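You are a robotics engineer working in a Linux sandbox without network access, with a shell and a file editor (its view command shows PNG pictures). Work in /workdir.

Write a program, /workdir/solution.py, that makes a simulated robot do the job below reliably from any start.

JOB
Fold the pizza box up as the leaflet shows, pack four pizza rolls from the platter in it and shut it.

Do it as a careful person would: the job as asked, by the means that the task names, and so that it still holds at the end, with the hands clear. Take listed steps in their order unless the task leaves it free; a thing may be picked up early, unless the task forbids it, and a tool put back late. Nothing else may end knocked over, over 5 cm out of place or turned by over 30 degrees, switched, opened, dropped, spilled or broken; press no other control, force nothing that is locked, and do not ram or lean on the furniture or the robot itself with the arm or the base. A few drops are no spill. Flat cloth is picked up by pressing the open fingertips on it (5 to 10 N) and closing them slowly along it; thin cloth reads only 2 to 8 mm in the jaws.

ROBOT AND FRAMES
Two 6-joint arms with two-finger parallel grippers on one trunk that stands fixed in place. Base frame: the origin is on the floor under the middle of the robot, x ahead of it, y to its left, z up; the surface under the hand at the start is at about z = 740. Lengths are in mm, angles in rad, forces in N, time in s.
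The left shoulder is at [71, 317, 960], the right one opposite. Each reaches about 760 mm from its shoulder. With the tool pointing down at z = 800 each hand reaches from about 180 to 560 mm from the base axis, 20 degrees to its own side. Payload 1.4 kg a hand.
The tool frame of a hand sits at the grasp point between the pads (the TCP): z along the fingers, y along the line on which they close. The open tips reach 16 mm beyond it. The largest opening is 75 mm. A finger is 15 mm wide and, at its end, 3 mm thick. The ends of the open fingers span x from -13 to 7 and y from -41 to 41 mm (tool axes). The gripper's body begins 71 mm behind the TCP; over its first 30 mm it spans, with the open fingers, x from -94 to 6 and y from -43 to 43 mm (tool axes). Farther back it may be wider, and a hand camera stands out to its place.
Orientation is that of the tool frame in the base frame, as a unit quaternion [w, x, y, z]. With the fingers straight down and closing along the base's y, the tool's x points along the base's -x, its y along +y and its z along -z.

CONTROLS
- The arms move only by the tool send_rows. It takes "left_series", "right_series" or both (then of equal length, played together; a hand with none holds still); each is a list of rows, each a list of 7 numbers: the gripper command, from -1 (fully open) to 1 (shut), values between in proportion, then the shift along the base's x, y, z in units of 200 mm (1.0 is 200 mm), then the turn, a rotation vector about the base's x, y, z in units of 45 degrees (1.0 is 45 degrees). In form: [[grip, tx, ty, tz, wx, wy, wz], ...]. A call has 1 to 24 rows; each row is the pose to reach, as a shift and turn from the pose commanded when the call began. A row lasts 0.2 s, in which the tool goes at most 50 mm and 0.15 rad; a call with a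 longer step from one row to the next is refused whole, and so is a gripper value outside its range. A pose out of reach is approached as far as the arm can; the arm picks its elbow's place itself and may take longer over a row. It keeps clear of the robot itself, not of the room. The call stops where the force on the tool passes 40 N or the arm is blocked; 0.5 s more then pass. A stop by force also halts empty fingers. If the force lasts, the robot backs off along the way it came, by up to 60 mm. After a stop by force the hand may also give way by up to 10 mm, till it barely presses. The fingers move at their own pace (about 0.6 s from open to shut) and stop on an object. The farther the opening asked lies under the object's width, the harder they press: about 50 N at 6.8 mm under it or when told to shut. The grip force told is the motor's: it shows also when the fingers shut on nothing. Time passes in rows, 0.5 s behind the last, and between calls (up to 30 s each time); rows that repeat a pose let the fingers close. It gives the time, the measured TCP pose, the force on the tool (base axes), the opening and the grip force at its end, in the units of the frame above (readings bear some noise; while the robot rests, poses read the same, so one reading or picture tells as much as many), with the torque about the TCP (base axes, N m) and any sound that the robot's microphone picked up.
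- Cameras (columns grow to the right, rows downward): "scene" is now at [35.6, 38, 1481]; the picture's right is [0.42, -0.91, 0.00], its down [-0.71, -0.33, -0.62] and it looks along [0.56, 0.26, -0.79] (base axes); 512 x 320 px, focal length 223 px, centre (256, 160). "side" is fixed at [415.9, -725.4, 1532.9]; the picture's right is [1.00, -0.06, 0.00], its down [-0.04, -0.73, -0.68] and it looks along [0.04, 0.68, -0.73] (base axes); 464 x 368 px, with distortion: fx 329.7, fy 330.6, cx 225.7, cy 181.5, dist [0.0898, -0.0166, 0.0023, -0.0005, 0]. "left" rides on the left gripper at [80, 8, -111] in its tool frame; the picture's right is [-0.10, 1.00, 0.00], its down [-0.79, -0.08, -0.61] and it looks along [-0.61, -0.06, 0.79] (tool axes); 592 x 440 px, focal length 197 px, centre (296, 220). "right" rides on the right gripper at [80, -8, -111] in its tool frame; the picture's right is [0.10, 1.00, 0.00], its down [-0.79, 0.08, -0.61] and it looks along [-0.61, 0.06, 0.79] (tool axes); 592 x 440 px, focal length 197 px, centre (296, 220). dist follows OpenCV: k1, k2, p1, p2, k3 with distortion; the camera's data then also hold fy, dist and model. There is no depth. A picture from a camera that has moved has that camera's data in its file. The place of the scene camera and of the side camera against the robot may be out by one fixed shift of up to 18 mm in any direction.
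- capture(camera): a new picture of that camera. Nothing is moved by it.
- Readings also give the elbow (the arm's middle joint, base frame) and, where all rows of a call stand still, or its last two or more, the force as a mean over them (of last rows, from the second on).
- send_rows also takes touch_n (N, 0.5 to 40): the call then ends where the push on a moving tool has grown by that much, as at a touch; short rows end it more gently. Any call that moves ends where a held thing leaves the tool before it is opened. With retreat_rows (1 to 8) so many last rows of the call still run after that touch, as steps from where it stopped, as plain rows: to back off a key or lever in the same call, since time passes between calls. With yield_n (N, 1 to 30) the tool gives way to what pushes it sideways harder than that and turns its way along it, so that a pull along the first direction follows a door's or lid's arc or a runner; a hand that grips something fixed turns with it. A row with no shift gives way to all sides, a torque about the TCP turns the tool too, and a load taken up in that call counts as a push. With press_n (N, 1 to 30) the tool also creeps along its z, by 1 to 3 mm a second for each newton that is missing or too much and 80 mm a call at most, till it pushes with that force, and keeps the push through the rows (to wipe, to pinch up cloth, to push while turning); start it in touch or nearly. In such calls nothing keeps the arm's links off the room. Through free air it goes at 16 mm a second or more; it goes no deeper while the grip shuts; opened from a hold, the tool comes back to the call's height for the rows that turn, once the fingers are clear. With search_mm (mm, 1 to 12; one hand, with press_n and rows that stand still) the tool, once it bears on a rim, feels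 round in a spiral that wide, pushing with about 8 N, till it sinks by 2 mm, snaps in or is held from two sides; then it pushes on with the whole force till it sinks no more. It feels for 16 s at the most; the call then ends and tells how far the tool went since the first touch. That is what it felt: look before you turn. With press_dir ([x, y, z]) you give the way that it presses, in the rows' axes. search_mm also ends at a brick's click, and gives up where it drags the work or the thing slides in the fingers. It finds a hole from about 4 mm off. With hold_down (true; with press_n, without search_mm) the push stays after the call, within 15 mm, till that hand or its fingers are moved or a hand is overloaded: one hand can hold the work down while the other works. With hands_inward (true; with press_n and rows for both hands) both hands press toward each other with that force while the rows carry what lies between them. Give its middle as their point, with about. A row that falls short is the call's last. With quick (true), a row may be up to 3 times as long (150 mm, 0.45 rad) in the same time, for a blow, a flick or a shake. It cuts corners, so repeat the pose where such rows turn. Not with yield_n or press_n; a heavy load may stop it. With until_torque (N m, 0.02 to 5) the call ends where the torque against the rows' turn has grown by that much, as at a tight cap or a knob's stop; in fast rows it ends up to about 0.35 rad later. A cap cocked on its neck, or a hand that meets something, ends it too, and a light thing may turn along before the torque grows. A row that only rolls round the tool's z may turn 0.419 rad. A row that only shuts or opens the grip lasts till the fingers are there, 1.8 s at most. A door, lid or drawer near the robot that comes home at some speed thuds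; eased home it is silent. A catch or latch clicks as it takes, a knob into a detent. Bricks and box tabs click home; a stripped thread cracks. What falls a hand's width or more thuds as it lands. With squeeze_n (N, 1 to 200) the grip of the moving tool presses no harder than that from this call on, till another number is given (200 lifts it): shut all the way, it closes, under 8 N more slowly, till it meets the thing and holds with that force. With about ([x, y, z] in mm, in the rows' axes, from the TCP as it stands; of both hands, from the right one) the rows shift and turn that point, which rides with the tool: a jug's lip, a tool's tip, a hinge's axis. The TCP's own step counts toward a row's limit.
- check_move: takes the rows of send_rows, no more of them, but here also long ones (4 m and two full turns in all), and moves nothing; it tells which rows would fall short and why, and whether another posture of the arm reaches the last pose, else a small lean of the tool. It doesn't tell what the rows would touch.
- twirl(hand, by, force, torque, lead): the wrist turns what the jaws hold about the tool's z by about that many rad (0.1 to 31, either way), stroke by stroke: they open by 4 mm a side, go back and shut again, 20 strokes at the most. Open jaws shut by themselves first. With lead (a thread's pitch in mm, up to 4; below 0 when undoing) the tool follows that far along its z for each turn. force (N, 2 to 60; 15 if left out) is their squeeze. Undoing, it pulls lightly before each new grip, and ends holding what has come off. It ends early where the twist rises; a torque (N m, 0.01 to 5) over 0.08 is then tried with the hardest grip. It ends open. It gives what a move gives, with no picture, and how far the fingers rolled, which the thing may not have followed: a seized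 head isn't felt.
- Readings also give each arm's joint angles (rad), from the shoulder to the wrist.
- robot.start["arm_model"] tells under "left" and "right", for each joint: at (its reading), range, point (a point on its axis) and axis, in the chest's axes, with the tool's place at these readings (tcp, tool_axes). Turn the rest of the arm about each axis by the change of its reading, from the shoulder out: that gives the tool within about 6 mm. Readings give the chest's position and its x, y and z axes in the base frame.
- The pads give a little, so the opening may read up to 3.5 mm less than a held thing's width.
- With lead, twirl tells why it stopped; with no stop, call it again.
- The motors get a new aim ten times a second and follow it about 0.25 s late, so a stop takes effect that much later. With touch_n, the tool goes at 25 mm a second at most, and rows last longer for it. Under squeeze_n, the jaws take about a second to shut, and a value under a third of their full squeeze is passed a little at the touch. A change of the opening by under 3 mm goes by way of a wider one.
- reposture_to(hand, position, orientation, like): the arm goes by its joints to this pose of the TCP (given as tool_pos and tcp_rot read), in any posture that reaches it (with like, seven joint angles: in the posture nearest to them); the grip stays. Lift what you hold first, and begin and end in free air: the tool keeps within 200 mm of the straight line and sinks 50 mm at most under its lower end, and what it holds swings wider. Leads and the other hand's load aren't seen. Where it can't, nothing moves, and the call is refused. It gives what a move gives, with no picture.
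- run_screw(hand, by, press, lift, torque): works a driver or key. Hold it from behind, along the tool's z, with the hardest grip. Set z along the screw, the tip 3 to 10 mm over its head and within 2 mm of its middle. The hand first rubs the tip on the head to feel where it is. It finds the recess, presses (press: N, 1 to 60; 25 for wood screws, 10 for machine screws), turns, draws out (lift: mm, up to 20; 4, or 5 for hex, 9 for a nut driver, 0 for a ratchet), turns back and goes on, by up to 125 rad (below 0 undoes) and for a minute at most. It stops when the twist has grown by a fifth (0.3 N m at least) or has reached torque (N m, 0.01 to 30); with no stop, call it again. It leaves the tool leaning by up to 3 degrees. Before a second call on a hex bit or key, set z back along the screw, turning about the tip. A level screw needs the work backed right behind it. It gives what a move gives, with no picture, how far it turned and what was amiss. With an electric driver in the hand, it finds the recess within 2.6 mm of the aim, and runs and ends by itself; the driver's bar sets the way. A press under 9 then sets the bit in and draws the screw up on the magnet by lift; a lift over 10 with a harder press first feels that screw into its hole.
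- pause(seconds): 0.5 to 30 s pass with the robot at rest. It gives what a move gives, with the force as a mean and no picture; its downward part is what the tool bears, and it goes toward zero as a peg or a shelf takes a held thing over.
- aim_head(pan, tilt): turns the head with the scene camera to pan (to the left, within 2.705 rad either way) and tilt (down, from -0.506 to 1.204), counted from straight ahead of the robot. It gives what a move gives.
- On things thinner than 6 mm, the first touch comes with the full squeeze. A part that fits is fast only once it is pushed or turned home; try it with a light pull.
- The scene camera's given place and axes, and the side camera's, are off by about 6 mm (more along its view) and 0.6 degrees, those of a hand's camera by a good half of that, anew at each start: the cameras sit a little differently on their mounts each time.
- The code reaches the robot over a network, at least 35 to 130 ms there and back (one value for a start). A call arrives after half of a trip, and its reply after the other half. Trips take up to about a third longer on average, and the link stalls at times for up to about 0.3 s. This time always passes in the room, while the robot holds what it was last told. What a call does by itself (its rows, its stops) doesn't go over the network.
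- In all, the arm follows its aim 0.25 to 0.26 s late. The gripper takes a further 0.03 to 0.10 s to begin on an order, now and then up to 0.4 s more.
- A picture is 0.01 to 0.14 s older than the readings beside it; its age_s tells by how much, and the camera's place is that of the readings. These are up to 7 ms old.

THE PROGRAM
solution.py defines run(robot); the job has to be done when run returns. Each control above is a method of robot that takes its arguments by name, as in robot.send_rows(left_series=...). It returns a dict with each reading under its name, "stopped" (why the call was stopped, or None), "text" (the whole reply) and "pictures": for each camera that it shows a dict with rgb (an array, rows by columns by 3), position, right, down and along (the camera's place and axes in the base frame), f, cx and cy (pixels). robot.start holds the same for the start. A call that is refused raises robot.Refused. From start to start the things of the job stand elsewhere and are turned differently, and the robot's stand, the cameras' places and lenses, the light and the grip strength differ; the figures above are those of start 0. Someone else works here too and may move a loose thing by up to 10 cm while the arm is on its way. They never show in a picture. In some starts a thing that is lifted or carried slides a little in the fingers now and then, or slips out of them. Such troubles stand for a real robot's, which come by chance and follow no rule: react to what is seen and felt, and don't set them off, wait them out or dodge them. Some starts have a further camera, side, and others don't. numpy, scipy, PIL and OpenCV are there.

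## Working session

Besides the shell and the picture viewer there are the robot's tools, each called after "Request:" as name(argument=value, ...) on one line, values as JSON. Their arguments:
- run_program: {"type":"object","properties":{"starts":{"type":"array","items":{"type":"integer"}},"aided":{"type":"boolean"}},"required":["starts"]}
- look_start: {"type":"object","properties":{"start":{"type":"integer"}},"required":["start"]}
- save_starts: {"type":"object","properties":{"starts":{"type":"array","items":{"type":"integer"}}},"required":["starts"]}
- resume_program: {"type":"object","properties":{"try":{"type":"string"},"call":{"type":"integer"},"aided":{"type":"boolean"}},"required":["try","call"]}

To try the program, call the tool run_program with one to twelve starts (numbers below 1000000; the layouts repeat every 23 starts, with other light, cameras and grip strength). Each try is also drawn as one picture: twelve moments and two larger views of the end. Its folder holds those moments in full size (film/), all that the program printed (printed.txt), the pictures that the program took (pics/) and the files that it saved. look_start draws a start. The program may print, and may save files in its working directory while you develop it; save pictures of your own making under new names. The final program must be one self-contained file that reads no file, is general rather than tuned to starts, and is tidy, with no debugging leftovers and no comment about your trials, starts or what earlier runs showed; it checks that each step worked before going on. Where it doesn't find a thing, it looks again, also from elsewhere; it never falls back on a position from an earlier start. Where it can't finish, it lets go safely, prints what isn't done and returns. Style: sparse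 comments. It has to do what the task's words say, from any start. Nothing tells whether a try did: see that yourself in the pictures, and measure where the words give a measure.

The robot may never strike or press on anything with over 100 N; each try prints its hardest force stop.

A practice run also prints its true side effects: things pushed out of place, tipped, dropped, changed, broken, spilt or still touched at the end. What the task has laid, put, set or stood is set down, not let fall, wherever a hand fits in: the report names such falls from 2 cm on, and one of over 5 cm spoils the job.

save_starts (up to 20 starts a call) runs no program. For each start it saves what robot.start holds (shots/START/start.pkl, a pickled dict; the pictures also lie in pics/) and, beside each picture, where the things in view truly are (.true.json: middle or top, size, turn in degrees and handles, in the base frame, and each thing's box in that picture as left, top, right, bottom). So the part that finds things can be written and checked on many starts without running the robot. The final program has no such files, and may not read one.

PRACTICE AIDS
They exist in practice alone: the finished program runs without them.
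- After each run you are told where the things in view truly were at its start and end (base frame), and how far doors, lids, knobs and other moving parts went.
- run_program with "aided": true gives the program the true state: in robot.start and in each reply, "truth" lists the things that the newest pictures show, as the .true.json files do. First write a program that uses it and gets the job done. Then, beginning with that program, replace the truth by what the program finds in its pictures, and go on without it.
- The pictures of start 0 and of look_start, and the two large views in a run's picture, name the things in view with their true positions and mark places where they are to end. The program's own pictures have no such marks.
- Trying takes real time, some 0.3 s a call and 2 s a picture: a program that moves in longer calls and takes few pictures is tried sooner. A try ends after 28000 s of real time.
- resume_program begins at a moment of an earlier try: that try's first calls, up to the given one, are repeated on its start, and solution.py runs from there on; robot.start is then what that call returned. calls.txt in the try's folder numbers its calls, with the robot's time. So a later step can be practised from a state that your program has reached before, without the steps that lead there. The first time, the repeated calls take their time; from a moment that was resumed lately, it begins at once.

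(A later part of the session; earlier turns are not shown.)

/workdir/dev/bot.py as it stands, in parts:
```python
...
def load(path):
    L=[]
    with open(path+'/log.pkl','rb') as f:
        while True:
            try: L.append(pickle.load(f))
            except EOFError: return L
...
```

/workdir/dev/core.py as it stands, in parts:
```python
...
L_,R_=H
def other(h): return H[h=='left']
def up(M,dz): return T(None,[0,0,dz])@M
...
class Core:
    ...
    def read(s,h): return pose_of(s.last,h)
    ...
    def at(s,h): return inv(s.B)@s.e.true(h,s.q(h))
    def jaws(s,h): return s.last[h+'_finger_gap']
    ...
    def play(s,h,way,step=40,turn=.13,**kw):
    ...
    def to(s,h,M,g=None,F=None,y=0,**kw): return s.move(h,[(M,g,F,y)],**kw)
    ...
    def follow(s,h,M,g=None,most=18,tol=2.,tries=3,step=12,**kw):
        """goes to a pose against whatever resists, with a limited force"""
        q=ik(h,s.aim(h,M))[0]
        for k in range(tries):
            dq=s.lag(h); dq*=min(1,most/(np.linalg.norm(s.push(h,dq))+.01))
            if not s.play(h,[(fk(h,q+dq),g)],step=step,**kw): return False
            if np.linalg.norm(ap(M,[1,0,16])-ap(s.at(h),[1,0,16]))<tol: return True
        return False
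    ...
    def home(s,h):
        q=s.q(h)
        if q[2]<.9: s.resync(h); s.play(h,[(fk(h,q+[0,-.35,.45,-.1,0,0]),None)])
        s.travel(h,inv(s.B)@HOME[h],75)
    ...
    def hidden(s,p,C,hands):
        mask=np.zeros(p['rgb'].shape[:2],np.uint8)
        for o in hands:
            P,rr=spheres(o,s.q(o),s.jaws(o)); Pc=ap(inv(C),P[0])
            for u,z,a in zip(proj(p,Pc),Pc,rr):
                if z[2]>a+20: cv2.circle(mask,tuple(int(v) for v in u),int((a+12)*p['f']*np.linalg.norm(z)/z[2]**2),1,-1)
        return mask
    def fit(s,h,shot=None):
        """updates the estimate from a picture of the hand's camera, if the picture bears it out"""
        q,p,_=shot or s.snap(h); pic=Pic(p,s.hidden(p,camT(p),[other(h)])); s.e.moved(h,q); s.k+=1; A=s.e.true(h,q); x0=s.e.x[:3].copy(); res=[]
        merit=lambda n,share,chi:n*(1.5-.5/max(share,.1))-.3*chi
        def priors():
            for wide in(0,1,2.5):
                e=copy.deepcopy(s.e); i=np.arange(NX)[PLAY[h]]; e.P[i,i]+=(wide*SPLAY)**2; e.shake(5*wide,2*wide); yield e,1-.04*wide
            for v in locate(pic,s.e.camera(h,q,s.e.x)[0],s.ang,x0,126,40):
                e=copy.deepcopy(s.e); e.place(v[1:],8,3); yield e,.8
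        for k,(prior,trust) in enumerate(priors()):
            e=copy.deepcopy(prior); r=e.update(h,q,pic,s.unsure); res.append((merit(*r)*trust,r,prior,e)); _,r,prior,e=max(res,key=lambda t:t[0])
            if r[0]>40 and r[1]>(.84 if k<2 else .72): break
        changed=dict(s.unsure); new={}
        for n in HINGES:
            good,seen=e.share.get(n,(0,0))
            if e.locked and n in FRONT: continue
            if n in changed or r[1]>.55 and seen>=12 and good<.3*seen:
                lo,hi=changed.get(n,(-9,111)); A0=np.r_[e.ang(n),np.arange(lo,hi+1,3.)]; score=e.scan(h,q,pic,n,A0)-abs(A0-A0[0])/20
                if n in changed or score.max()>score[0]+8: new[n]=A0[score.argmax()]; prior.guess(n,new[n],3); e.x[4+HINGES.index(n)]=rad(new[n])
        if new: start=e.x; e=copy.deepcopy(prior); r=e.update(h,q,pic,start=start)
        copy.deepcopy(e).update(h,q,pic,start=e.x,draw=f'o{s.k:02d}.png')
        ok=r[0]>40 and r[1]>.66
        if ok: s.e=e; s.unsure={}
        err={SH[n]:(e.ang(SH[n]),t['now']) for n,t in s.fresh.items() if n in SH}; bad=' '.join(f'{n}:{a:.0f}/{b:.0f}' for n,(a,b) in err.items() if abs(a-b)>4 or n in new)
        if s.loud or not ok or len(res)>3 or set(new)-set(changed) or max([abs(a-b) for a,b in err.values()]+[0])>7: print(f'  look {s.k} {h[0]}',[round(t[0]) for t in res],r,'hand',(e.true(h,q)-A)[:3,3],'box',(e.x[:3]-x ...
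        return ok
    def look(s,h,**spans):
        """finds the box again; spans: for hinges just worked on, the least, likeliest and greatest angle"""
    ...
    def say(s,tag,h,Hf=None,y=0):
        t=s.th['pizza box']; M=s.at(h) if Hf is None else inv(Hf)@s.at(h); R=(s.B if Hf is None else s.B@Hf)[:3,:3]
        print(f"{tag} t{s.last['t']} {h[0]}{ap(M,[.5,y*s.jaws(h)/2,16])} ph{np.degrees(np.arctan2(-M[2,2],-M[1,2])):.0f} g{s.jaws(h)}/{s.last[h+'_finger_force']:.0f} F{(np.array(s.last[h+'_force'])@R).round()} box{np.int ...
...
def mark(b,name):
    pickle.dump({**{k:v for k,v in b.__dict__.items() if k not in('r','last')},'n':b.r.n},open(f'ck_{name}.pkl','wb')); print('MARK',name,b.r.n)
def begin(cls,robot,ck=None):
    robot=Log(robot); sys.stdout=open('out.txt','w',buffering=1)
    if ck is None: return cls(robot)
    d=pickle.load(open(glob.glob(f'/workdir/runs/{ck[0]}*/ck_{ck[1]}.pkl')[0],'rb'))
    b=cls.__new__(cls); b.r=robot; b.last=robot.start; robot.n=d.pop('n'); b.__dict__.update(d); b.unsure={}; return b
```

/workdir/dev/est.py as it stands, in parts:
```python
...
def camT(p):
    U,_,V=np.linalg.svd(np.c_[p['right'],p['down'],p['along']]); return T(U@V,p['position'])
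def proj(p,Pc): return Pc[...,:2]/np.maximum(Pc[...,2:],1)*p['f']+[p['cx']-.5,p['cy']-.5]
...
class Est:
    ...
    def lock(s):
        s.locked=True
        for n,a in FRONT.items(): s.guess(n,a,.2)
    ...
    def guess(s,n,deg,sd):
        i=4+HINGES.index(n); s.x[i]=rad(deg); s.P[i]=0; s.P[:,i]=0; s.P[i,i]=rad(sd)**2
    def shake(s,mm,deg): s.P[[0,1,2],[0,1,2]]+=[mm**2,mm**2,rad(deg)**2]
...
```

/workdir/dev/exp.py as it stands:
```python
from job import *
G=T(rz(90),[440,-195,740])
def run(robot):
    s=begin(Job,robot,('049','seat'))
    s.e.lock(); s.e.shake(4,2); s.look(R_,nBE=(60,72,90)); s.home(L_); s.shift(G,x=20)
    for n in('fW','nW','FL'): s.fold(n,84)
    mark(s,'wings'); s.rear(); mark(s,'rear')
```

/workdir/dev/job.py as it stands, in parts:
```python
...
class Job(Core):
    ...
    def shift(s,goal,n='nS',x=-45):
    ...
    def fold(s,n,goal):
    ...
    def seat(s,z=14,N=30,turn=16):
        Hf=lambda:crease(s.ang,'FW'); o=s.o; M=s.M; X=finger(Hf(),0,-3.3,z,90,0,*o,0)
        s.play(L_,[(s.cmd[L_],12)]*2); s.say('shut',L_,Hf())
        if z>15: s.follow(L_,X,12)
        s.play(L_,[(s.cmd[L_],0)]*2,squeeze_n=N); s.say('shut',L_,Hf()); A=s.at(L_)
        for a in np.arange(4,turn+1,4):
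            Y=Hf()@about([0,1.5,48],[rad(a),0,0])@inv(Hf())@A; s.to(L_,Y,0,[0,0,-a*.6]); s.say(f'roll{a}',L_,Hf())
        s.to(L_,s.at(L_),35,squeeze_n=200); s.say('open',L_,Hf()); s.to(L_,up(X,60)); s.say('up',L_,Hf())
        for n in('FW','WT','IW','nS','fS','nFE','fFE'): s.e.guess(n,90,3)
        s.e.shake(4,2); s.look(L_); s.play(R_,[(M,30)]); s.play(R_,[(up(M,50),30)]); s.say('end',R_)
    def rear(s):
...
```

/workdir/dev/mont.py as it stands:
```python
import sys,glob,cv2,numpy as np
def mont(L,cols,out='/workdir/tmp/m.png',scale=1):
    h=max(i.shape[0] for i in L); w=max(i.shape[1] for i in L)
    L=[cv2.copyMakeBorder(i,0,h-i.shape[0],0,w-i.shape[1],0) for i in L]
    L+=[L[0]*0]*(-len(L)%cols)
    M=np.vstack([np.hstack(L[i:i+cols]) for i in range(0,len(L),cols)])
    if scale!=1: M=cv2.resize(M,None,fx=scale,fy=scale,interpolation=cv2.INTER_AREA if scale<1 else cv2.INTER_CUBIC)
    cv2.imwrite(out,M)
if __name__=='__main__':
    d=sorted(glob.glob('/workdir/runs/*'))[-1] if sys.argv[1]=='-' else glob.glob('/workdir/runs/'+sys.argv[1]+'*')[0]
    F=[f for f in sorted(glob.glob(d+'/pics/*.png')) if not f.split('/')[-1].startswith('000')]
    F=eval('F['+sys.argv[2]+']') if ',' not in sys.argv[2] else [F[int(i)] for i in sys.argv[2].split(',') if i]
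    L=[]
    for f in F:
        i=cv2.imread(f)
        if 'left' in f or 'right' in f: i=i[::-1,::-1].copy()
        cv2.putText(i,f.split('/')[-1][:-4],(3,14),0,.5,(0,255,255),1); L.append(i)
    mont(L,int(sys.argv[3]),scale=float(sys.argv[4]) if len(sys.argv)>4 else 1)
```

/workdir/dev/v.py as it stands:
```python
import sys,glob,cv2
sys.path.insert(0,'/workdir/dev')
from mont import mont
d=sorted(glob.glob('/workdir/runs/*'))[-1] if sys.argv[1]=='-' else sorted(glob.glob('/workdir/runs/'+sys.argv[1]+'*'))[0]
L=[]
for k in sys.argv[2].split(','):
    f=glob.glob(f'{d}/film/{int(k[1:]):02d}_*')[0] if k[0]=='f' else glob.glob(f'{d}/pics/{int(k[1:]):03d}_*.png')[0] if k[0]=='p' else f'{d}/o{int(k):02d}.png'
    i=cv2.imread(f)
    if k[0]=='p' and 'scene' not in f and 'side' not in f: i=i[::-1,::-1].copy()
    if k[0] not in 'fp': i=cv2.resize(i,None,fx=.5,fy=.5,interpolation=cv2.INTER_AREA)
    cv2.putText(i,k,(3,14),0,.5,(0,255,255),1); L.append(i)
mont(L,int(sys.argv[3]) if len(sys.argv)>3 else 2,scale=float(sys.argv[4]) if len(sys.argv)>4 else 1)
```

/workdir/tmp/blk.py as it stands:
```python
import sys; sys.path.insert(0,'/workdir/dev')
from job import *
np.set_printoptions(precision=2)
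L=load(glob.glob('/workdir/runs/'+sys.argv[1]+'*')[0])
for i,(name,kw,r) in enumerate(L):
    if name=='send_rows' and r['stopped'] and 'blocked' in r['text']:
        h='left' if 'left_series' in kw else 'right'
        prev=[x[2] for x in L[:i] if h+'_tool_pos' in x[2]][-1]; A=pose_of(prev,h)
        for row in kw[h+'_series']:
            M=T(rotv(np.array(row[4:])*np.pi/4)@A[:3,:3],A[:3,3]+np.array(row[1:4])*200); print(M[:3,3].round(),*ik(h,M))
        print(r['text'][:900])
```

Request:
resume_program(try="049_start58", call=219, aided=true)

```text
start 58: the program crashed; ended at 350 s after 33 calls; force stops 0; side effects: none; picture: runs/051_start58/film.png
truly, at the start (base frame, mm): pizza box middle [390.0, -195.0, 741.0], turned -178.0 degrees; pizza roll middle [379.0, 193.0, 754.0], turned -41.0 degrees; pizza box inside top [390.0, -197.0, 743.0], turned -178.0 degrees; pizza roll middle [506.0, 207.0, 754.0], turned -161.0 degrees; pizza roll middle [441.0, 264.0, 754.0], turned 119.0 degrees; pizza roll middle [444.0, 136.0, 754.0], turned 39.0 degrees; pizza box right front ear middle [270.0, -76.0, 741.0], turned to -0.0 degrees (shut 90.0, open 0.0); pizza box right side middle [274.0, -199.0, 741.0], turned to 0.0 degrees (shut 90.0, open 0.0); pizza box front wall middle [386.0, -74.0, 741.0], turned to -0.0 degrees (shut 90.0, open 0.0); pizza box wall top middle [385.0, -47.0, 741.0], turned to -0.0 degrees (shut 90.0, open 0.0); pizza box inner wall middle [384.0, -20.0, 741.0], turned to 0.0 degrees (shut 90.0, open 0.0); platter middle [443.0, 200.0, 745.0], turned -41.0 degrees; pizza box right back ear middle [278.0, -319.0, 741.0], turned to 0.0 degrees (shut 90.0, open 0.0); pizza box left front ear middle [501.0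, -69.0, 741.0], turned to -0.0 degrees (shut 90.0, open 0.0); pizza box back wall middle [394.0, -316.0, 741.0], turned to -0.0 degrees (shut 90.0, open 0.0); pizza box left side middle [505.0, -192.0, 741.0], turned to 0.0 degrees (shut 90.0, open 0.0)
truly, at the end (base frame, mm): pizza box middle [378.0, -195.0, 741.0], turned -177.0 degrees; pizza roll middle [379.0, 193.0, 754.0], turned -41.0 degrees; pizza box inside top [378.0, -197.0, 743.0], turned -177.0 degrees; pizza roll middle [506.0, 207.0, 754.0], turned -161.0 degrees; pizza roll middle [441.0, 264.0, 754.0], turned 119.0 degrees; pizza roll middle [444.0, 136.0, 754.0], turned 39.0 degrees; pizza box wall top middle [373.0, -102.0, 790.0], turned to 79.5 degrees (shut 90.0, open 0.0); pizza box inner wall middle [374.0, -106.0, 767.0], turned to 99.5 degrees (shut 90.0, open 0.0); pizza box front wall middle [373.0, -98.0, 766.0], turned to 89.5 degrees (shut 90.0, open 0.0); pizza box left side middle [470.0, -190.0, 766.0], turned to 88.9 degrees (shut 90.0, open 0.0); pizza box right back ear middle [317.0, -300.0, 766.0], turned to 71.7 degrees (shut 90.0, open 0.0); pizza box right side middle [286.0, -200.0, 766.0], turned to 88.5 degrees (shut 90.0, open 0.0); pizza box back wall middle [384.0, -316.0, 741.0], turned to 0.0 degrees (shut 90.0, open 0.0); pizza box left back ear middle [448.0, -288.0, 766.0], turned to 83.9 degrees (shut 90.0, open 0.0); pizza box lid middle [390.0, -431.0, 741.0], turned to -0.0 degrees (shut 90.0, open 0.0); pizza box right lid wing middle [285.0, -440.0, 742.0], turned to 0.8 degrees (shut 90.0, open 0.0)
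truly, parts that move: pizza box right front ear turns from 90 (shut) to 0 (open) degrees: -0 at the start, -0 to 89.9 on the way, 89.9 at the end; pizza box right side turns from 90 (shut) to 0 (open) degrees: 0 at the start, 0 to 88.5 on the way, 88.5 at the end; pizza box front wall turns from 90 (shut) to 0 (open) degrees: -0 at the start, -0 to 89.5 on the way, 89.5 at the end; pizza box wall top turns from 90 (shut) to 0 (open) degrees: -0 at the start, -0 to 79.5 on the way, 79.5 at the end; pizza box inner wall turns from 90 (shut) to 0 (open) degrees: 0 at the start, 0 to 99.5 on the way, 99.5 at the end; pizza box right back ear turns from 90 (shut) to 0 (open) degrees: 0 at the start, 0 to 71.7 on the way, 71.7 at the end; pizza box left front ear turns from 90 (shut) to 0 (open) degrees: -0 at the start, -0 to -0 on the way, -0 at the end; pizza box back wall turns from 90 (shut) to 0 (open) degrees: -0 at the start, -0 to -0 on the way, 0 at the end
Traceback (most recent call last):
  File "/workdir/dev/exp.py", line 5, in run
    s.e.lock(); s.e.shake(4,2); s.look(R_,nBE=(60,72,90)); s.home(L_); s.shift(G,x=20)
                                                                       ~~~~~~~^^^^^^^^
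  File "/workdir/dev/job.py", line 68, in shift
    h=R_; o=s.reach(h,itertools.product((0,1),(0,-20,20),(0,10)),make,30,lambda o:abs(o[1])/100+o[2]/50,30)
            ~~~~~~~^^^^^^^^^^^^^^^^^^^^^^^^^^^^^^^^^^^^^^^^^^^^^^^^^^^^^^^^^^^^^^^^^^^^^^^^^^^^^^^^^^^^^^^^
  File "/workdir/dev/core.py", line 169, in reach
    raise Stuck('the box does not stay put')
core.Stuck: the box does not stay put
```

```bash
cd /workdir; dev/o | cut -c1-180
```

```text
  look 36 r [119, 102, 109] (99, 0.53, 4.1) hand [-0.9  0.4 -0. ] box [7.1 0.  0. ] nBE:68/72 LOST
  look 37 r [54, 50, 47, 41, 14, -14, -25] (76, 0.58, 2.0) hand [-0.5  0.7  0.3] box [  9.9 -10.1   0. ] nBE:66/72 LOST
RESYNC [-7.3 -9.9  5.5]
   > 316.7 ['stopped in row 2 (left hand): the arm was blocked; the commanded pose is now the measured one']
   > 317.5 ['left hand out of reach, approached as far as the arm can: row 1 (row 1: joint 3, 4 at its end (1 is at the shoulder); short by 36.0 mm and 0.017 rad)']
   > 318.3 ['left hand out of reach, approached as far as the arm can: row 1 (row 1: joint 3, 4 at its end (1 is at the shoulder); short by 32.0 mm and 0.017 rad)']
RESYNC [-161.4 -732.6   80.6]
   > 319.1 ['left hand out of reach, approached as far as the arm can: row 1 (row 1: joint 3, 4 at its end (1 is at the shoulder); short by 39.0 mm and 0.017 rad)']
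  choose -3.45 right (1, -20, 0) 0.29 -19
  look 39 r [121, 118, 117, 89, 18, 98, 18] (179, 0.61, 1.2) hand [-0.8  0.1  0.1] box [2.1 0.1 0. ]  LOST
  look 40 r [53, 48, 48, 44, -1, 44, -30] (87, 0.56, 0.1) hand [-0.2  0.1 -0. ] box [1.2 1.3 0. ]  LOST
  choose -3.29 right (1, -20, 0) 0.3 -16
  look 42 r [136, 123, 116, 103, 18, 93, 26] (187, 0.65, 2.4) hand [-0.8 -0.2  0.2] box [ 1.8  2.  -0. ]  LOST
  look 43 r [57, 53, 52, 39, 21, 48, -26] (90, 0.58, 0.4) hand [-0.4  0.4  0. ] box [ 0.9  3.1 -0.1]  LOST
  choose -3.31 right (1, -20, 0) 0.3 -16
  look 45 r [124, 121, 114, 101, 8, 98, 14] (180, 0.62, 1.6) hand [-0.7 -0.1  0.2] box [ 1.9  1.  -0.1]  LOST
  look 46 r [59, 54, 60, 47, 19, 51, -32] (94, 0.63, 0.2) hand [-0.3  0.4  0.3] box [ 0.4  5.7 -0.1]  LOST
  choose -3.39 right (1, -20, 0) 0.29 -18
  look 48 r [124, 123, 116, 103, 8, 104, 18] (179, 0.62, 1.2) hand [-0.7  0.3  0.3] box [ 1.7  0.6 -0.1]  LOST
  look 49 r [60, 61, 58, 32, 16, 47, -30] (92, 0.62, 0.2) hand [0.1 0.4 0.5] box [-0.1  2.6 -0.1]  LOST
    h=R_; o=s.reach(h,itertools.product((0,1),(0,-20,20),(0,10)),make,30,lambda o:abs(o[1])/100+o[2]/50,30)
            ~~~~~~~^^^^^^^^^^^^^^^^^^^^^^^^^^^^^^^^^^^^^^^^^^^^^^^^^^^^^^^^^^^^^^^^^^^^^^^^^^^^^^^^^^^^^^^^
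  File "/workdir/dev/core.py", line 169, in reach
    raise Stuck('the box does not stay put')
core.Stuck: the box does not stay put
```

```bash
cd /workdir; python3 dev/v.py 051 36,37,39,40 2 1; python3 tmp/blk.py 051; python3 - <<'E'
import sys; sys.path.insert(0,'/workdir/dev')
from job import *
L=load('/workdir/runs/049_start58')
for n,kw,r in L[-16:]:
    if 'left_joint angles' in r: print(n,r['t'],list(kw)[:1],r['left_joint angles'],r['left_tool_pos'],[l for l in r['text'].split('\n') if 'reach' in l])
E
```

```text
[375. -96. 874.] [0.92 0.99 0.77 1.22 1.86 0.94] 0.10094073103653387
[361. -77. 900.] [0.92 0.84 0.93 1.21 1.86 0.94] 0.2236860387366079
t: 316.7
left_tool_pos: [391.0, -114.3, 861.6]
left_tcp_rot: [0.163, 0.002, 0.987, 0.01]
left_force: [-0.6, 1.8, 0.0]
left_wrist_torque: [0.0, 0.04, -0.01]
left_finger_gap: 34.8
left_finger_force: 0.0
left_joint angles: [0.918, 1.393, 0.0, 0.016, 1.545, 1.841, 0.89]
left_elbow: [230.0, 77.9, 1007.0]
right_tool_pos: [353.7, -300.6, 908.8]
right_tcp_rot: [-0.106, 0.718, 0.683, 0.086]
right_force: [-0.5, 0.1, 0.1]
right_wrist_torque: [-0.02, 0.04, 0.02]
right_finger_gap: 30.0
right_finger_force: 0.0
right_joint angles: [-0.288, 0.222, 0.0, 1.941, 1.079, 1.318, 1.321]
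right_elbow: [134.9, -322.0, 1218.1]
left joints allow a turn about the tool's z of: [0.0, 0.0]
chest position: [-0.2, -0.2, 960.2]
chest axes: [[1.0, 0.0, 0.0], [0.0, 1.0, 0.0], [0.0, 0.0, 1.0]]
head pan, tilt: [-0.11, 1.094]
stops so far: 2
stopped in row 2 (left hand): the arm was blocked; the commanded pose is now the measu
send_rows 289.5 ['left_series'] [0.929, 1.026, 0.0, 1.087, 0.789, 1.845, 0.953] [379.5, -109.6, 778.4] []
send_rows 290.5 ['left_series'] [0.925, 1.028, 0.0, 1.066, 0.827, 1.847, 0.946] [379.5, -106.0, 782.5] []
send_rows 291.3 ['left_series'] [0.925, 1.023, 0.0, 1.052, 0.86, 1.85, 0.944] [377.9, -103.3, 787.5] []
send_rows 292.1 ['left_series'] [0.925, 1.014, 0.0, 1.068, 0.846, 1.848, 0.942] [378.0, -103.3, 788.4] []
send_rows 293.7 ['left_series'] [0.925, 1.005, 0.0, 1.077, 0.845, 1.85, 0.939] [378.1, -102.0, 790.8] []
send_rows 294.5 ['left_series'] [0.934, 1.08, 0.0, 0.934, 0.967, 1.871, 0.953] [377.0, -104.3, 788.6] []
send_rows 295.8 ['left_series'] [0.941, 1.173, 0.0, 0.766, 1.091, 1.88, 0.965] [377.2, -107.1, 785.4] []
send_rows 297.2 ['left_series'] [0.949, 1.316, 0.0, 0.494, 1.269, 1.894, 0.972] [376.3, -110.9, 781.9] []
send_rows 298.5 ['left_series'] [0.956, 1.431, 0.0, 0.267, 1.407, 1.909, 0.986] [374.6, -110.7, 781.5] []
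send_rows 299.8 ['left_series'] [0.965, 1.452, 0.0, 0.232, 1.442, 1.922, 1.012] [370.1, -109.1, 779.4] []
send_rows 301.1 ['left_series'] [0.976, 1.45, 0.0, 0.251, 1.447, 1.941, 1.04] [365.6, -107.1, 776.3] []
send_rows 302.1 ['left_series'] [0.972, 1.471, 0.0, 0.229, 1.466, 1.944, 1.042] [365.3, -103.1, 771.4] []
send_rows 303.1 ['left_series'] [0.923, 1.421, 0.0, 0.012, 1.548, 1.855, 0.934] [388.7, -114.2, 848.0] []
send_rows 305.0 ['right_series'] [0.923, 1.421, 0.0, 0.012, 1.548, 1.855, 0.935] [388.9, -114.1, 847.8] []
send_rows 306.0 ['right_series'] [0.923, 1.421, 0.0, 0.014, 1.548, 1.855, 0.935] [388.8, -114.0, 847.7] []
```

View /workdir/tmp/m.png

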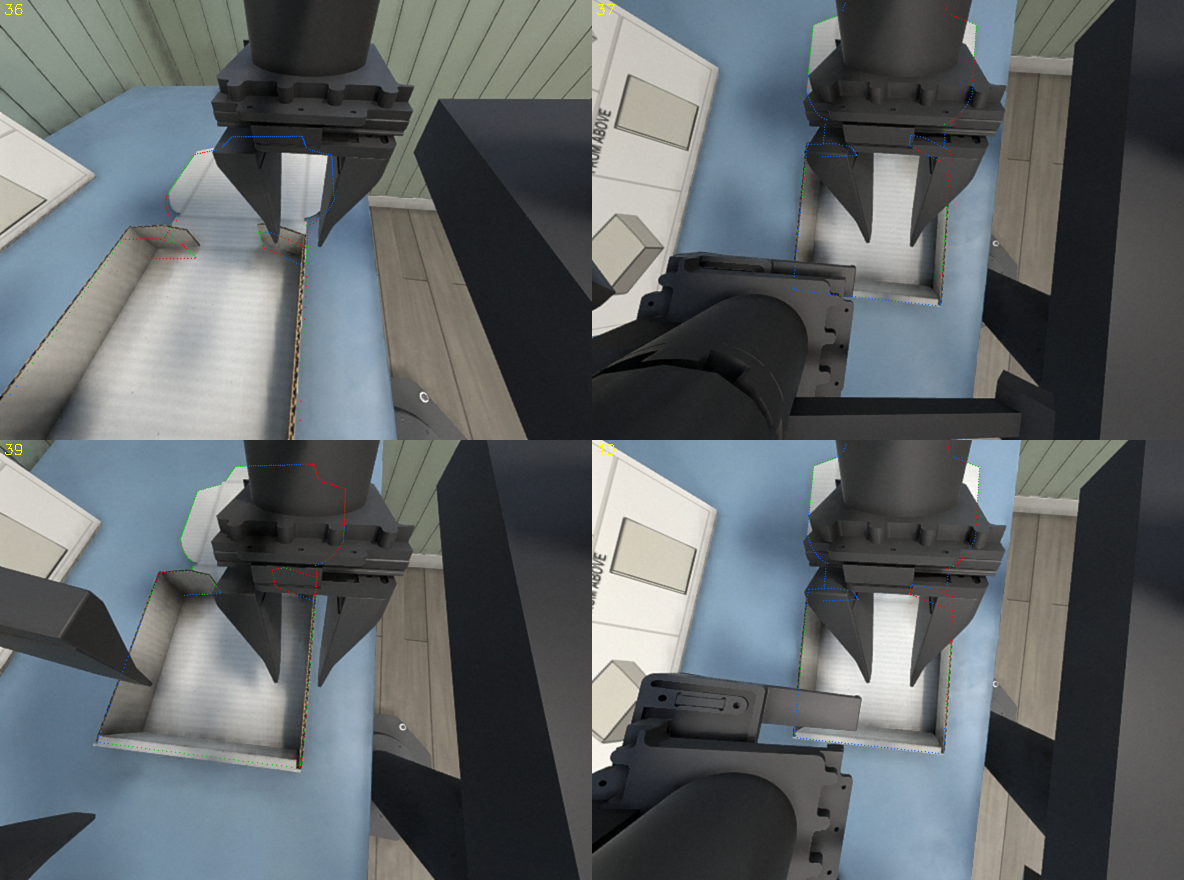

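```bash
cd /workdir; cat > tmp/own.py <<'E'
import sys; sys.path.insert(0,'/workdir/dev')
from job import *
d=pickle.load(open('/workdir/runs/049_start58/ck_seat.pkl','rb')); TC=d['e'].TC['right']
def backp(px):
    u=np.array([591,439])-np.array(px,float); D=np.c_[(u-[295.5,219.5])/197.3,np.ones(len(u))]@TC[:3,:3].T
    return (TC[:3,3]+D*((6-TC[0,3])/D[:,:1]))[:,1:].round()
print(backp([(250,0),(252,50),(222,62),(212,100),(213,125),(250,155),(385,153),(412,125),(413,85),(398,65),(370,52),(378,0)]).tolist())
print(backp([(213,128),(240,180),(275,245),(280,243),(282,150)]).tolist(),backp([(326,150),(319,246),(324,246),(378,178),(388,130)]).tolist())
E
python3 tmp/own.py
```

```text
[[14.0, -107.0], [15.0, -97.0], [25.0, -94.0], [32.0, -82.0], [35.0, -73.0], [22.0, -60.0], [-36.0, -65.0], [-41.0, -77.0], [-36.0, -90.0], [-29.0, -95.0], [-20.0, -97.0], [-19.0, -107.0]]
[[35.0, -72.0], [30.0, -45.0], [17.0, 19.0], [13.0, 15.0], [7.0, -64.0]] [[-12.0, -65.0], [-16.0, 15.0], [-20.0, 14.0], [-37.0, -52.0], [-34.0, -75.0]]
```

```bash
cd /workdir; python3 - <<'E'
p='dev/core.py'; s=open(p).read()
s=s.replace("    def fit(s,h,shot=None):","""    def own(s,h,p,g):
        mask=np.zeros(p['rgb'].shape[:2],np.uint8); y=g/2
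        for m in(1,-1):
            for part in([(6,-9,-114),(6,21,-114),(6,22,-90),(6,-9,-90)],[(6,-9,-96),(6,31,-95),(6,43,-78),(6,37,-58),(6,-9,-58)],
                        [(6,y-1,18),(6,y+4,18),(-8,y-1,17),(6,y+22,-48),(6,y+22,-75),(6,y-2,-64),(-52,y-1,-56)]):
                cv2.fillConvexPoly(mask,cv2.convexHull(np.int32(proj(p,ap(inv(s.e.TC[h]),np.multiply(part,[1,m,1]))))),1)
        return cv2.dilate(mask,np.ones((7,7)))
    def fit(s,h,shot=None):""")
s=s.replace("pic=Pic(p,s.hidden(p,camT(p),[other(h)]));","pic=Pic(p,s.hidden(p,camT(p),[other(h)])|s.own(h,p,s.jaws(h)));")
open(p,'w').write(s)
p='dev/job.py'; s=open(p).read()
s=s.replace("s.to(L_,Y,0,[0,0,-a*.6]); s.say(f'roll{a}',L_,Hf())","s.to(L_,Y,0,[0,0,-a*.6]); s.say(f'roll{a}',L_,Hf())\n            if 'click' in s.last['text']: break")
s=s.replace("s.to(L_,s.at(L_),35,squeeze_n=200); s.say('open',L_,Hf()); s.to(L_,up(X,60))","s.to(L_,A,35,squeeze_n=200); s.say('open',L_,Hf()); s.to(L_,up(X@T(rx(0)),60))")
s=s.replace("""        for n in('FW','WT','IW','nS','fS','nFE','fFE'): s.e.guess(n,90,3)
        s.e.shake(4,2); s.look(L_); s.play(R_,[(M,30)])""","""        s.e.lock(); s.e.shake(4,2); s.look(L_); s.play(R_,[(M,30)])""")
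s=s.replace("s.play(L_,[(s.cmd[L_],12)]*2); s.say('shut',L_,Hf())\n        if z>15: s.follow(L_,X,12)","s.play(L_,[(s.cmd[L_],12)]*2); s.say('shut',L_,Hf())")
open(p,'w').write(s)
open('dev/exp.py','w').write('''from job import *
G=T(rz(90),[440,-195,740])
def run(robot):
    s=begin(Job,robot,('049','front'))
    s.seat(14,30,16); s.look(R_,nBE=(60,72,90)); s.home(L_); mark(s,'seat'); s.shift(G,x=20)
    for n in('fW','nW','FL'): s.fold(n,84)
    mark(s,'wings'); s.shift(T(rz(90),[370,-165,740]),x=20); mark(s,'placed'); s.rear(); mark(s,'rear')
''')
E
```

```text
(no output)
```

Request:
resume_program(try="049_start58", call=203, aided=true)

```text
start 58: the program ran to its end; ended at 550 s after 182 calls; force stops 1, the hardest at 40 N; side effects: none; picture: runs/052_start58/film.png
truly, at the start (base frame, mm): pizza box middle [390.0, -195.0, 741.0], turned -178.0 degrees; pizza roll middle [379.0, 193.0, 754.0], turned -41.0 degrees; pizza box inside top [390.0, -197.0, 743.0], turned -178.0 degrees; pizza roll middle [506.0, 207.0, 754.0], turned -161.0 degrees; pizza roll middle [441.0, 264.0, 754.0], turned 119.0 degrees; pizza roll middle [444.0, 136.0, 754.0], turned 39.0 degrees; pizza box right front ear middle [270.0, -76.0, 741.0], turned to -0.0 degrees (shut 90.0, open 0.0); pizza box right side middle [274.0, -199.0, 741.0], turned to 0.0 degrees (shut 90.0, open 0.0); pizza box front wall middle [386.0, -74.0, 741.0], turned to -0.0 degrees (shut 90.0, open 0.0); pizza box wall top middle [385.0, -47.0, 741.0], turned to -0.0 degrees (shut 90.0, open 0.0); pizza box inner wall middle [384.0, -20.0, 741.0], turned to 0.0 degrees (shut 90.0, open 0.0); platter middle [443.0, 200.0, 745.0], turned -41.0 degrees; pizza box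 right back ear middle [278.0, -319.0, 741.0], turned to 0.0 degrees (shut 90.0, open 0.0); pizza box left front ear middle [501.0, -69.0, 741.0], turned to -0.0 degrees (shut 90.0, open 0.0); pizza box back wall middle [394.0, -316.0, 741.0], turned to -0.0 degrees (shut 90.0, open 0.0); pizza box left side middle [505.0, -192.0, 741.0], turned to 0.0 degrees (shut 90.0, open 0.0)
truly, at the end (base frame, mm): pizza box middle [369.0, -152.0, 741.0], turned -180.0 degrees; pizza roll middle [379.0, 193.0, 754.0], turned -41.0 degrees; pizza box inside top [369.0, -154.0, 743.0], turned -180.0 degrees; pizza roll middle [506.0, 207.0, 754.0], turned -161.0 degrees; pizza roll middle [441.0, 264.0, 754.0], turned 119.0 degrees; pizza roll middle [444.0, 136.0, 754.0], turned 39.0 degrees; pizza box lid flap middle [370.0, -421.0, 876.0], turned to 93.3 degrees (shut 90.0, open 0.0); pizza box right side middle [277.0, -152.0, 766.0], turned to 88.6 degrees (shut 90.0, open 0.0); pizza box wall top middle [368.0, -58.0, 790.0], turned to 75.5 degrees (shut 90.0, open 0.0); pizza box inner wall middle [368.0, -62.0, 768.0], turned to 103.4 degrees (shut 90.0, open 0.0); pizza box right front ear middle [305.0, -59.0, 766.0], turned to 89.6 degrees (shut 90.0, open 0.0); pizza box right back ear middle [304.0, -245.0, 766.0], turned to 90.1 degrees (shut 90.0, open 0.0); pizza box lid middle [370.0, -366.0, 802.0], turned to 40.6 degrees (shut 90.0, open 0.0); pizza box front wall middle [368.0, -55.0, 766.0], turned to 89.6 degrees (shut 90.0, open 0.0); pizza box right lid wing middle [283.0, -356.0, 818.0], turned to 91.0 degrees (shut 90.0, open 0.0); pizza box left side middle [461.0, -151.0, 766.0], turned to 88.5 degrees (shut 90.0, open 0.0)
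truly, parts that move: pizza box right front ear turns from 90 (shut) to 0 (open) degrees: -0 at the start, -0 to 97.5 on the way, 89.6 at the end; pizza box right side turns from 90 (shut) to 0 (open) degrees: 0 at the start, 0 to 89.4 on the way, 88.6 at the end; pizza box front wall turns from 90 (shut) to 0 (open) degrees: -0 at the start, -0.5 to 90.8 on the way, 89.6 at the end; pizza box wall top turns from 90 (shut) to 0 (open) degrees: -0 at the start, -0 to 85 on the way, 75.5 at the end; pizza box inner wall turns from 90 (shut) to 0 (open) degrees: 0 at the start, 0 to 109 on the way, 103.4 at the end; pizza box right back ear turns from 90 (shut) to 0 (open) degrees: 0 at the start, 0 to 90.1 on the way, 90.1 at the end; pizza box left front ear turns from 90 (shut) to 0 (open) degrees: -0 at the start, -0 to 98.7 on the way, 89.6 at the end; pizza box back wall turns from 90 (shut) to 0 (open) degrees: -0 at the start, -0.2 to 8 on the way, -0 at the end
```

```bash
cd /workdir; dev/o | cut -c1-180
```

```text
   > 289.5 ['stopped in row 2 (left hand): the held thing left the tool; the commanded pose is now the measured one']
shut t289.5 l[ 5.4 -7.9 18.1] ph89 g12.6/3 F[-0.  1.  1.] box[ 384 -197  743],2,1 IW=106 FW=90 WT=69 nFE=90 fFE=90 nS=88 fS=88
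shut t291.1 l[ 4.8 -6.6 18.1] ph89 g8.9/32 F[-2.  2. -0.] box[ 384 -197  743],2,1 IW=109 FW=90 WT=71 nFE=90 fFE=90 nS=88 fS=88
roll4 t291.9 l[ 4.8 -7.2 17.5] ph92 g8.9/32 F[-5.  7.  2.] box[ 385 -197  743],1,1 IW=107 FW=90 WT=73 nFE=90 fFE=90 nS=88 fS=88
roll8 t293.2 l[  3.9 -10.5  15.9] ph95 g9.6/33 F[ 3. -2.  3.] box[ 383 -200  742],1,0 IW=105 FW=90 WT=75 nFE=90 fFE=90 nS=88 fS=89
roll12 t294.5 l[  5.  -11.2  14.6] ph98 g11.5/34 F[-1.  5.  6.] box[ 384 -202  741],0,0 IW=103 FW=90 WT=77 nFE=90 fFE=90 nS=88 fS=89
REACH left -0.08
roll16 t295.8 l[  2.6 -10.   14.3] ph99 g12.2/34 F[2. 2. 9.] box[ 383 -201  742],0,0 IW=103 FW=90 WT=78 nFE=90 fFE=90 nS=88 fS=89
   > 296.7 ['stopped in row 2 (left hand): the force on the tool passed its limit at 40 N (the readings are from after the stop); the commanded pose is now the mea']
open t296.7 l[ 3.3 -7.7 11.2] ph99 g35.1/0 F[-2.  2.  0.] box[ 383 -201  742],1,0 FW=90 IW=102 WT=77 nFE=90 fFE=90 nS=88 fS=89
up t297.7 l[ 3.4 -2.6 76.3] ph91 g35.1/0 F[ 1. -2.  0.] box[ 383 -201  743],1,1 WT=77 IW=102 FW=90 nS=88 nFE=90 fFE=90 fS=89
  look 35 l [67, 66, 63, 77] (106, 0.86, 4.9) hand [10.6 -1.5  0.1] box [16.9 -6.8 -0.2] nBE:84/71 
end t300.8 r[-68.   99.4  80.6] ph88 g30.0/0 F[-0. -1. -2.] box[ 383 -201  741],1,0 WT=77 IW=102 FW=90 nFE=90 fFE=90 nS=88 fS=89
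  look 36 r [116, 113, 105] (134, 0.8, 2.1) hand [2.  0.7 0.7] box [-0.5 -0.4 -0.1] nBE:64/72 
MARK seat 217
shifted t321.7 r[29.2 49.7 26.3] ph89 g2.2/52 F[-1.  2.  1.] box[ 426 -192  742],-1,0 nS=89
pinch fW (-10, 0) N21 sq13 phi86 a0.1 86.7 [-21.9   1.3] g67.7/0 F[ 3. 20.] | 87.2 [-16.3   0.3] g55.1/15 F[ 5. 20.] | g35.9 a7.3 => 7.3
  choose 0.3 right (-10, 0) 0.09 9
pinch fW (-10, 0) N21 sq13 phi85.2 a7.3 85.6 [-22.2   1.4] g67.7/0 F[-6. 21.] | 87.1 [-12.6  -0.6] g52.9/6 F[ 0. 20.] | g36.3 a24.4 => 19.9
  look 42 r [69] (92, 0.78, 6.9) hand [ 1.3 -0.6  0.9] box [-3.1  0.9 -2.3] fW:20/20 nBE:65/72 
crimp fW (-40, 0, 84, 147) l 13 g 30
shut t367.5 r[-41.1   8.6  28.5] ph82 g2.2/52 F[-0. -4. 11.] box[ 423 -189  742],-4,0 fW=79
held t374.9 r[-39.1 -17.7  19.2] ph149 g1.9/52 F[-0.  0.  2.] box[ 429 -192  741],-3,0 fW=149
pinch nW (-10, 1) N21 sq13 phi86 a0.5 86.3 [-19.6   3.5] g67.0/0 F[-1. 22.] | 87.6 [-10.8   1.5] g55.1/6 F[ 0. 23.] | g39.2 a36.5 => 17.4
crimp nW (20, 1, 75, 120) l 11 g 21
shut t401.9 r[18.  10.8 17.2] ph70 g6.7/52 F[ 0.  5. 14.] box[ 442 -192  742],-3,0 nW=43
held t409.3 r[ 20.5 -19.6  27.2] ph118 g1.9/51 F[-0. -1.  2.] box[ 439 -192  742],-5,0 nW=117
squeeze nW (-10, 0) d 40 end 18.7
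rolled t429.9 r[ -6.7 -43.7   0.2] ph121 g51.4/0 F[ 0.  6. 22.] box[ 434 -190  742],-4,0 nW=95
shut t431.9 r[ -6.2 -44.7  -0.5] ph121 g15.9/0 F[ 0.  5. 19.] box[ 435 -190  742],-4,0 nW=159
held t435.5 r[ -6.  -44.7  -0.5] ph121 g15.9/0 F[ 0.  7. 20.] box[ 435 -190  742],-4,0 nW=159
pinch FL (0, 1) N21 sq13 phi86 a0.4 87.5 [-20.2  -0.2] g66.6/0 F[-2. 21.] | 87.3 [-19.5  -0.2] g58.8/9 F[ 2. 20.] | g43.3 a38.2 => 18.3
crimp FL (0, 1, 84, 134) l 12 g 30
shut t464.2 r[ 0.9  7.3 28.5] ph81 g2.2/52 F[ 1. -2. 11.] box[ 436 -184  742],-5,0 FL=78
held t471.7 r[ -0.9 -19.5  23.6] ph134 g1.9/52 F[ 1. -0.  2.] box[ 436 -189  741],-4,0 FL=134
squeeze FL (0, 1) d 40 end 18.7
rolled t483.7 r[ -0.1 -44.7   1.1] ph119 g45.5/0 F[-0.  3. 21.] box[ 438 -189  742],-5,0 FL=108
shut t485.5 r[ -0.4 -45.6   0.9] ph120 g15.5/0 F[-2.  5. 22.] box[ 438 -189  741],-5,0 FL=163
held t489.1 r[ -0.3 -45.6   0.8] ph120 g15.5/0 F[ 1.  6. 22.] box[ 438 -189  741],-5,0 FL=163
MARK wings 343
shifted t503.6 r[ 33.2 173.2  24.1] ph88 g2.2/52 F[ 1. -3. -1.] box[ 362 -161  741],0,0 nS=89
MARK placed 354
rear (1, 15, 52) (0, 0, -15)
pitched t524.8 l[95.9 -6.2 25.8] ph75 g8.5/52 F[-5. -5.  0.] box[ 363 -158  751],0,6 FL=93 fW=85 nW=91
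under t528.8 r[ -6.6 219.8   6.4] ph53 g0.0/39 F[ 6. -3.  2.] box[ 364 -156  751],0,5 FL=93 nW=91 fW=85
down t529.8 l[94.3 -7.  24.6] ph75 g8.5/52 F[8. 7. 4.] box[ 365 -156  741],0,0 FL=93 LID=3 nW=91 fW=85
[205.  36.] t530.8 r[ -7.1 215.7  30.1] ph54 g0.0/39 F[-6.  8. -3.] box[ 365 -156  741],0,0 FL=93 LID=6 nW=91 fW=85
[193.  70.] t532.0 r[ -8.  205.5  63.1] ph54 g0.0/39 F[-1.  5. -2.] box[ 365 -156  741],0,0 FL=93 LID=11 nW=91 fW=85
[170. 106.] t533.2 r[ -7.9 185.6  99.5] ph55 g0.0/40 F[-3.  8. -0.] box[ 366 -156  741],0,0 FL=93 LID=23 nW=91 fW=85
[138. 138.] t534.4 r[ -7.9 146.6 132.7] ph53 g0.0/40 F[-3.  5.  1.] box[ 366 -155  741],0,0 FL=93 LID=40 fW=85 nW=91
[101. 161.] t535.6 r[ -6.6 106.3 155.5] ph53 g0.0/39 F[-5.  6. -0.] box[ 366 -155  742],0,0 FL=93 LID=54 nW=91 fW=85
[ 63. 174.] t536.8 r[ -6.6  69.  168.5] ph53 g0.0/40 F[-2.  3.  0.] box[ 366 -155  742],0,0 FL=93 LID=69 nW=91 fW=85
[ 25. 178.] t537.9 r[ -6.3  29.4 175.2] ph53 g0.0/39 F[-3.  3.  0.] box[ 366 -155  741],0,0 FL=93 LID=84 nW=91 fW=85
[ -6. 178.] t539.1 r[ -5.7   0.1 175. ] ph53 g0.0/39 F[-1.  3.  1.] box[ 366 -155  742],0,0 FL=93 LID=91 nW=91 fW=84
[-31. 175.] t540.1 r[-12.3 -11.  175.1] ph55 g0.0/39 F[-1.  8.  4.] box[ 372 -146  741],1,0 FL=93 LID=91 nW=91 fW=84
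left t543.7 r[ -4.8 197.7 165.3] ph52 g0.0/39 F[ 5. -5. -1.] box[ 369 -152  741],0,0 FL=93 LID=41 nW=91 fW=84
end t545.5 l[95.  -5.8 69.7] ph76 g29.6/0 F[ 1.  0. -0.] box[ 369 -152  741],0,0 FL=93 LID=41 nW=91 fW=84
  look 60 l [65, 75, 70, 42, 48, 51, -30] (91, 0.52, 0.6) hand [-0.6 -0.6  0.1] box [ 1.6 -1.   0.6] WT:80/76 LID:4/41 nW:96/91 LOST
  look 61 l [86, 87, 100] (187, 0.78, 1.0) hand [-1.4 -2.6  2.6] box [-0.8  1.1  0.7] WT:80/76 nBE:72/90 LID:-3/41 nW:96/91 
MARK rear 385
```

```bash
cd /workdir; ls runs/052*/pics | tail -5; python3 dev/v.py 052 60,61,f11,f10 2 1
```

```text
409_left.png
434_left.json
434_left.png
436_left.json
436_left.png
```

View /workdir/tmp/m.png

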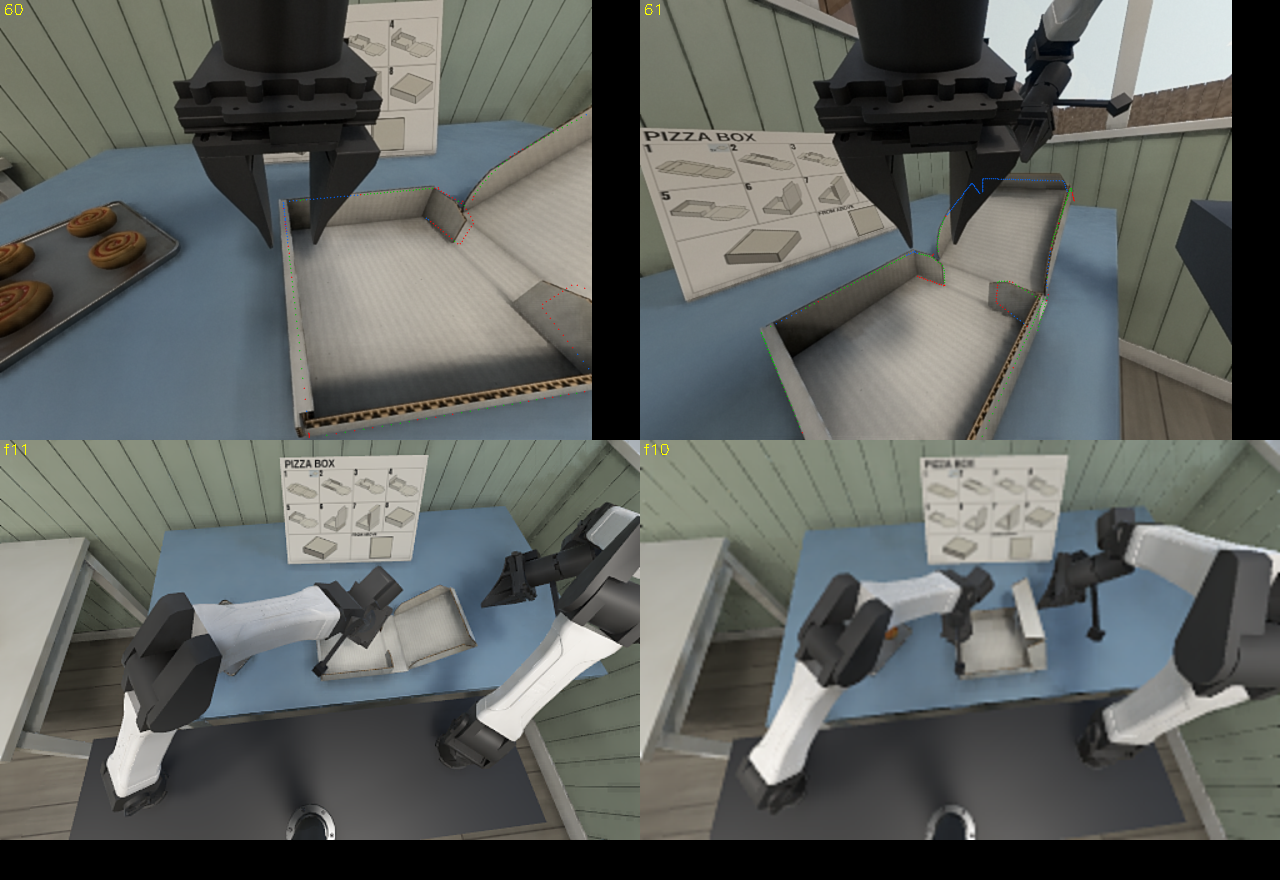

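```bash
cd /workdir; python3 - <<'E'
import sys; sys.path.insert(0,'/workdir/dev')
from job import *
L=load('/workdir/runs/052_start58')
for n,kw,r in L[-22:]:
    t={x['name'].replace('pizza box ',''):x for x in r.get('truth',[])}
    print(n,r.get('t'),[(k,t[k]['centre'],t[k].get('now'),t[k].get('size')) for k in('back wall','lid') if k in t])
print(t['lid'])
d=pickle.load(open('/workdir/runs/052_start58/ck_rear.pkl','rb')); print(dict(zip(HINGES,np.degrees(d['e'].x[ANG]).round())))
E
python3 - <<'E'
import cv2,glob
a=cv2.imread('/workdir/runs/052_start58/pics/436_left.png')[::-1,::-1]; b=cv2.imread('/workdir/runs/052_start58/pics/434_left.png')[::-1,::-1]
import numpy as np
cv2.imwrite('/workdir/tmp/m.png',np.hstack([cv2.resize(a[150:400,230:470],None,fx=2.6,fy=2.6,interpolation=cv2.INTER_CUBIC),cv2.resize(b[130:380,352:592],None,fx=2.6,fy=2.6,interpolation=cv2.INTER_CUBIC)]))
E
```

```text
send_rows 524.8 [('lid', [362.0, -393.0, 765.0], -1.5, None)]
send_rows 526.0 [('lid', [362.0, -393.0, 765.0], -1.5, None)]
send_rows 526.8 [('lid', [362.0, -393.0, 765.0], -1.5, None)]
send_rows 527.5 [('lid', [362.0, -393.0, 765.0], -1.5, None)]
send_rows 528.8 [('lid', [363.0, -392.0, 764.0], -1.5, None)]
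send_rows 529.8 [('lid', [364.0, -392.0, 755.0], 3.2, None)]
send_rows 530.8 [('lid', [364.0, -390.0, 768.0], 6.5, None)]
send_rows 532.0 [('lid', [365.0, -384.0, 786.0], 11.2, None)]
send_rows 533.2 [('lid', [365.0, -374.0, 805.0], 22.7, None)]
send_rows 534.4 [('lid', [366.0, -355.0, 824.0], 39.7, None)]
send_rows 535.6 [('lid', [366.0, -334.0, 837.0], 54.5, None)]
send_rows 536.8 [('lid', [366.0, -312.0, 844.0], 68.8, None)]
send_rows 537.9 [('lid', [366.0, -289.0, 843.0], 83.8, None)]
send_rows 539.1 [('lid', [366.0, -273.0, 842.0], 91.3, None)]
send_rows 540.1 [('lid', [373.0, -264.0, 842.0], 91.0, None)]
send_rows 541.7 [('lid', [373.0, -263.0, 843.0], 90.5, None)]
send_rows 543.7 [('lid', [370.0, -366.0, 802.0], 40.7, None)]
send_rows 544.5 [('lid', [370.0, -366.0, 802.0], 40.6, None)]
send_rows 545.5 [('lid', [370.0, -366.0, 802.0], 40.6, None)]
capture None [('lid', [370.0, -366.0, 802.0], 40.6, None)]
send_rows 550.1 [('lid', [370.0, -366.0, 802.0], 40.6, None)]
capture None [('lid', [370.0, -366.0, 802.0], 40.6, None)]
{'name': 'pizza box lid', 'centre': [370.0, -366.0, 802.0], 'moves': 'turns', 'axis': [-1.0, 0.0, 0.0], 'pivot': [369.0, -297.0, 742.0], 'now': 40.6, 'shut_open': [90.0, 0.0]}
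{'FW': 90.0, 'WT': 80.0, 'IW': 100.0, 'BW': 30.0, 'LID': -3.0, 'FL': 95.0, 'nS': 89.0, 'nFE': 90.0, 'nBE': 72.0, 'nW': 96.0, 'fS': 89.0, 'fFE': 90.0, 'fBE': 85.0, 'fW': 88.0}
```

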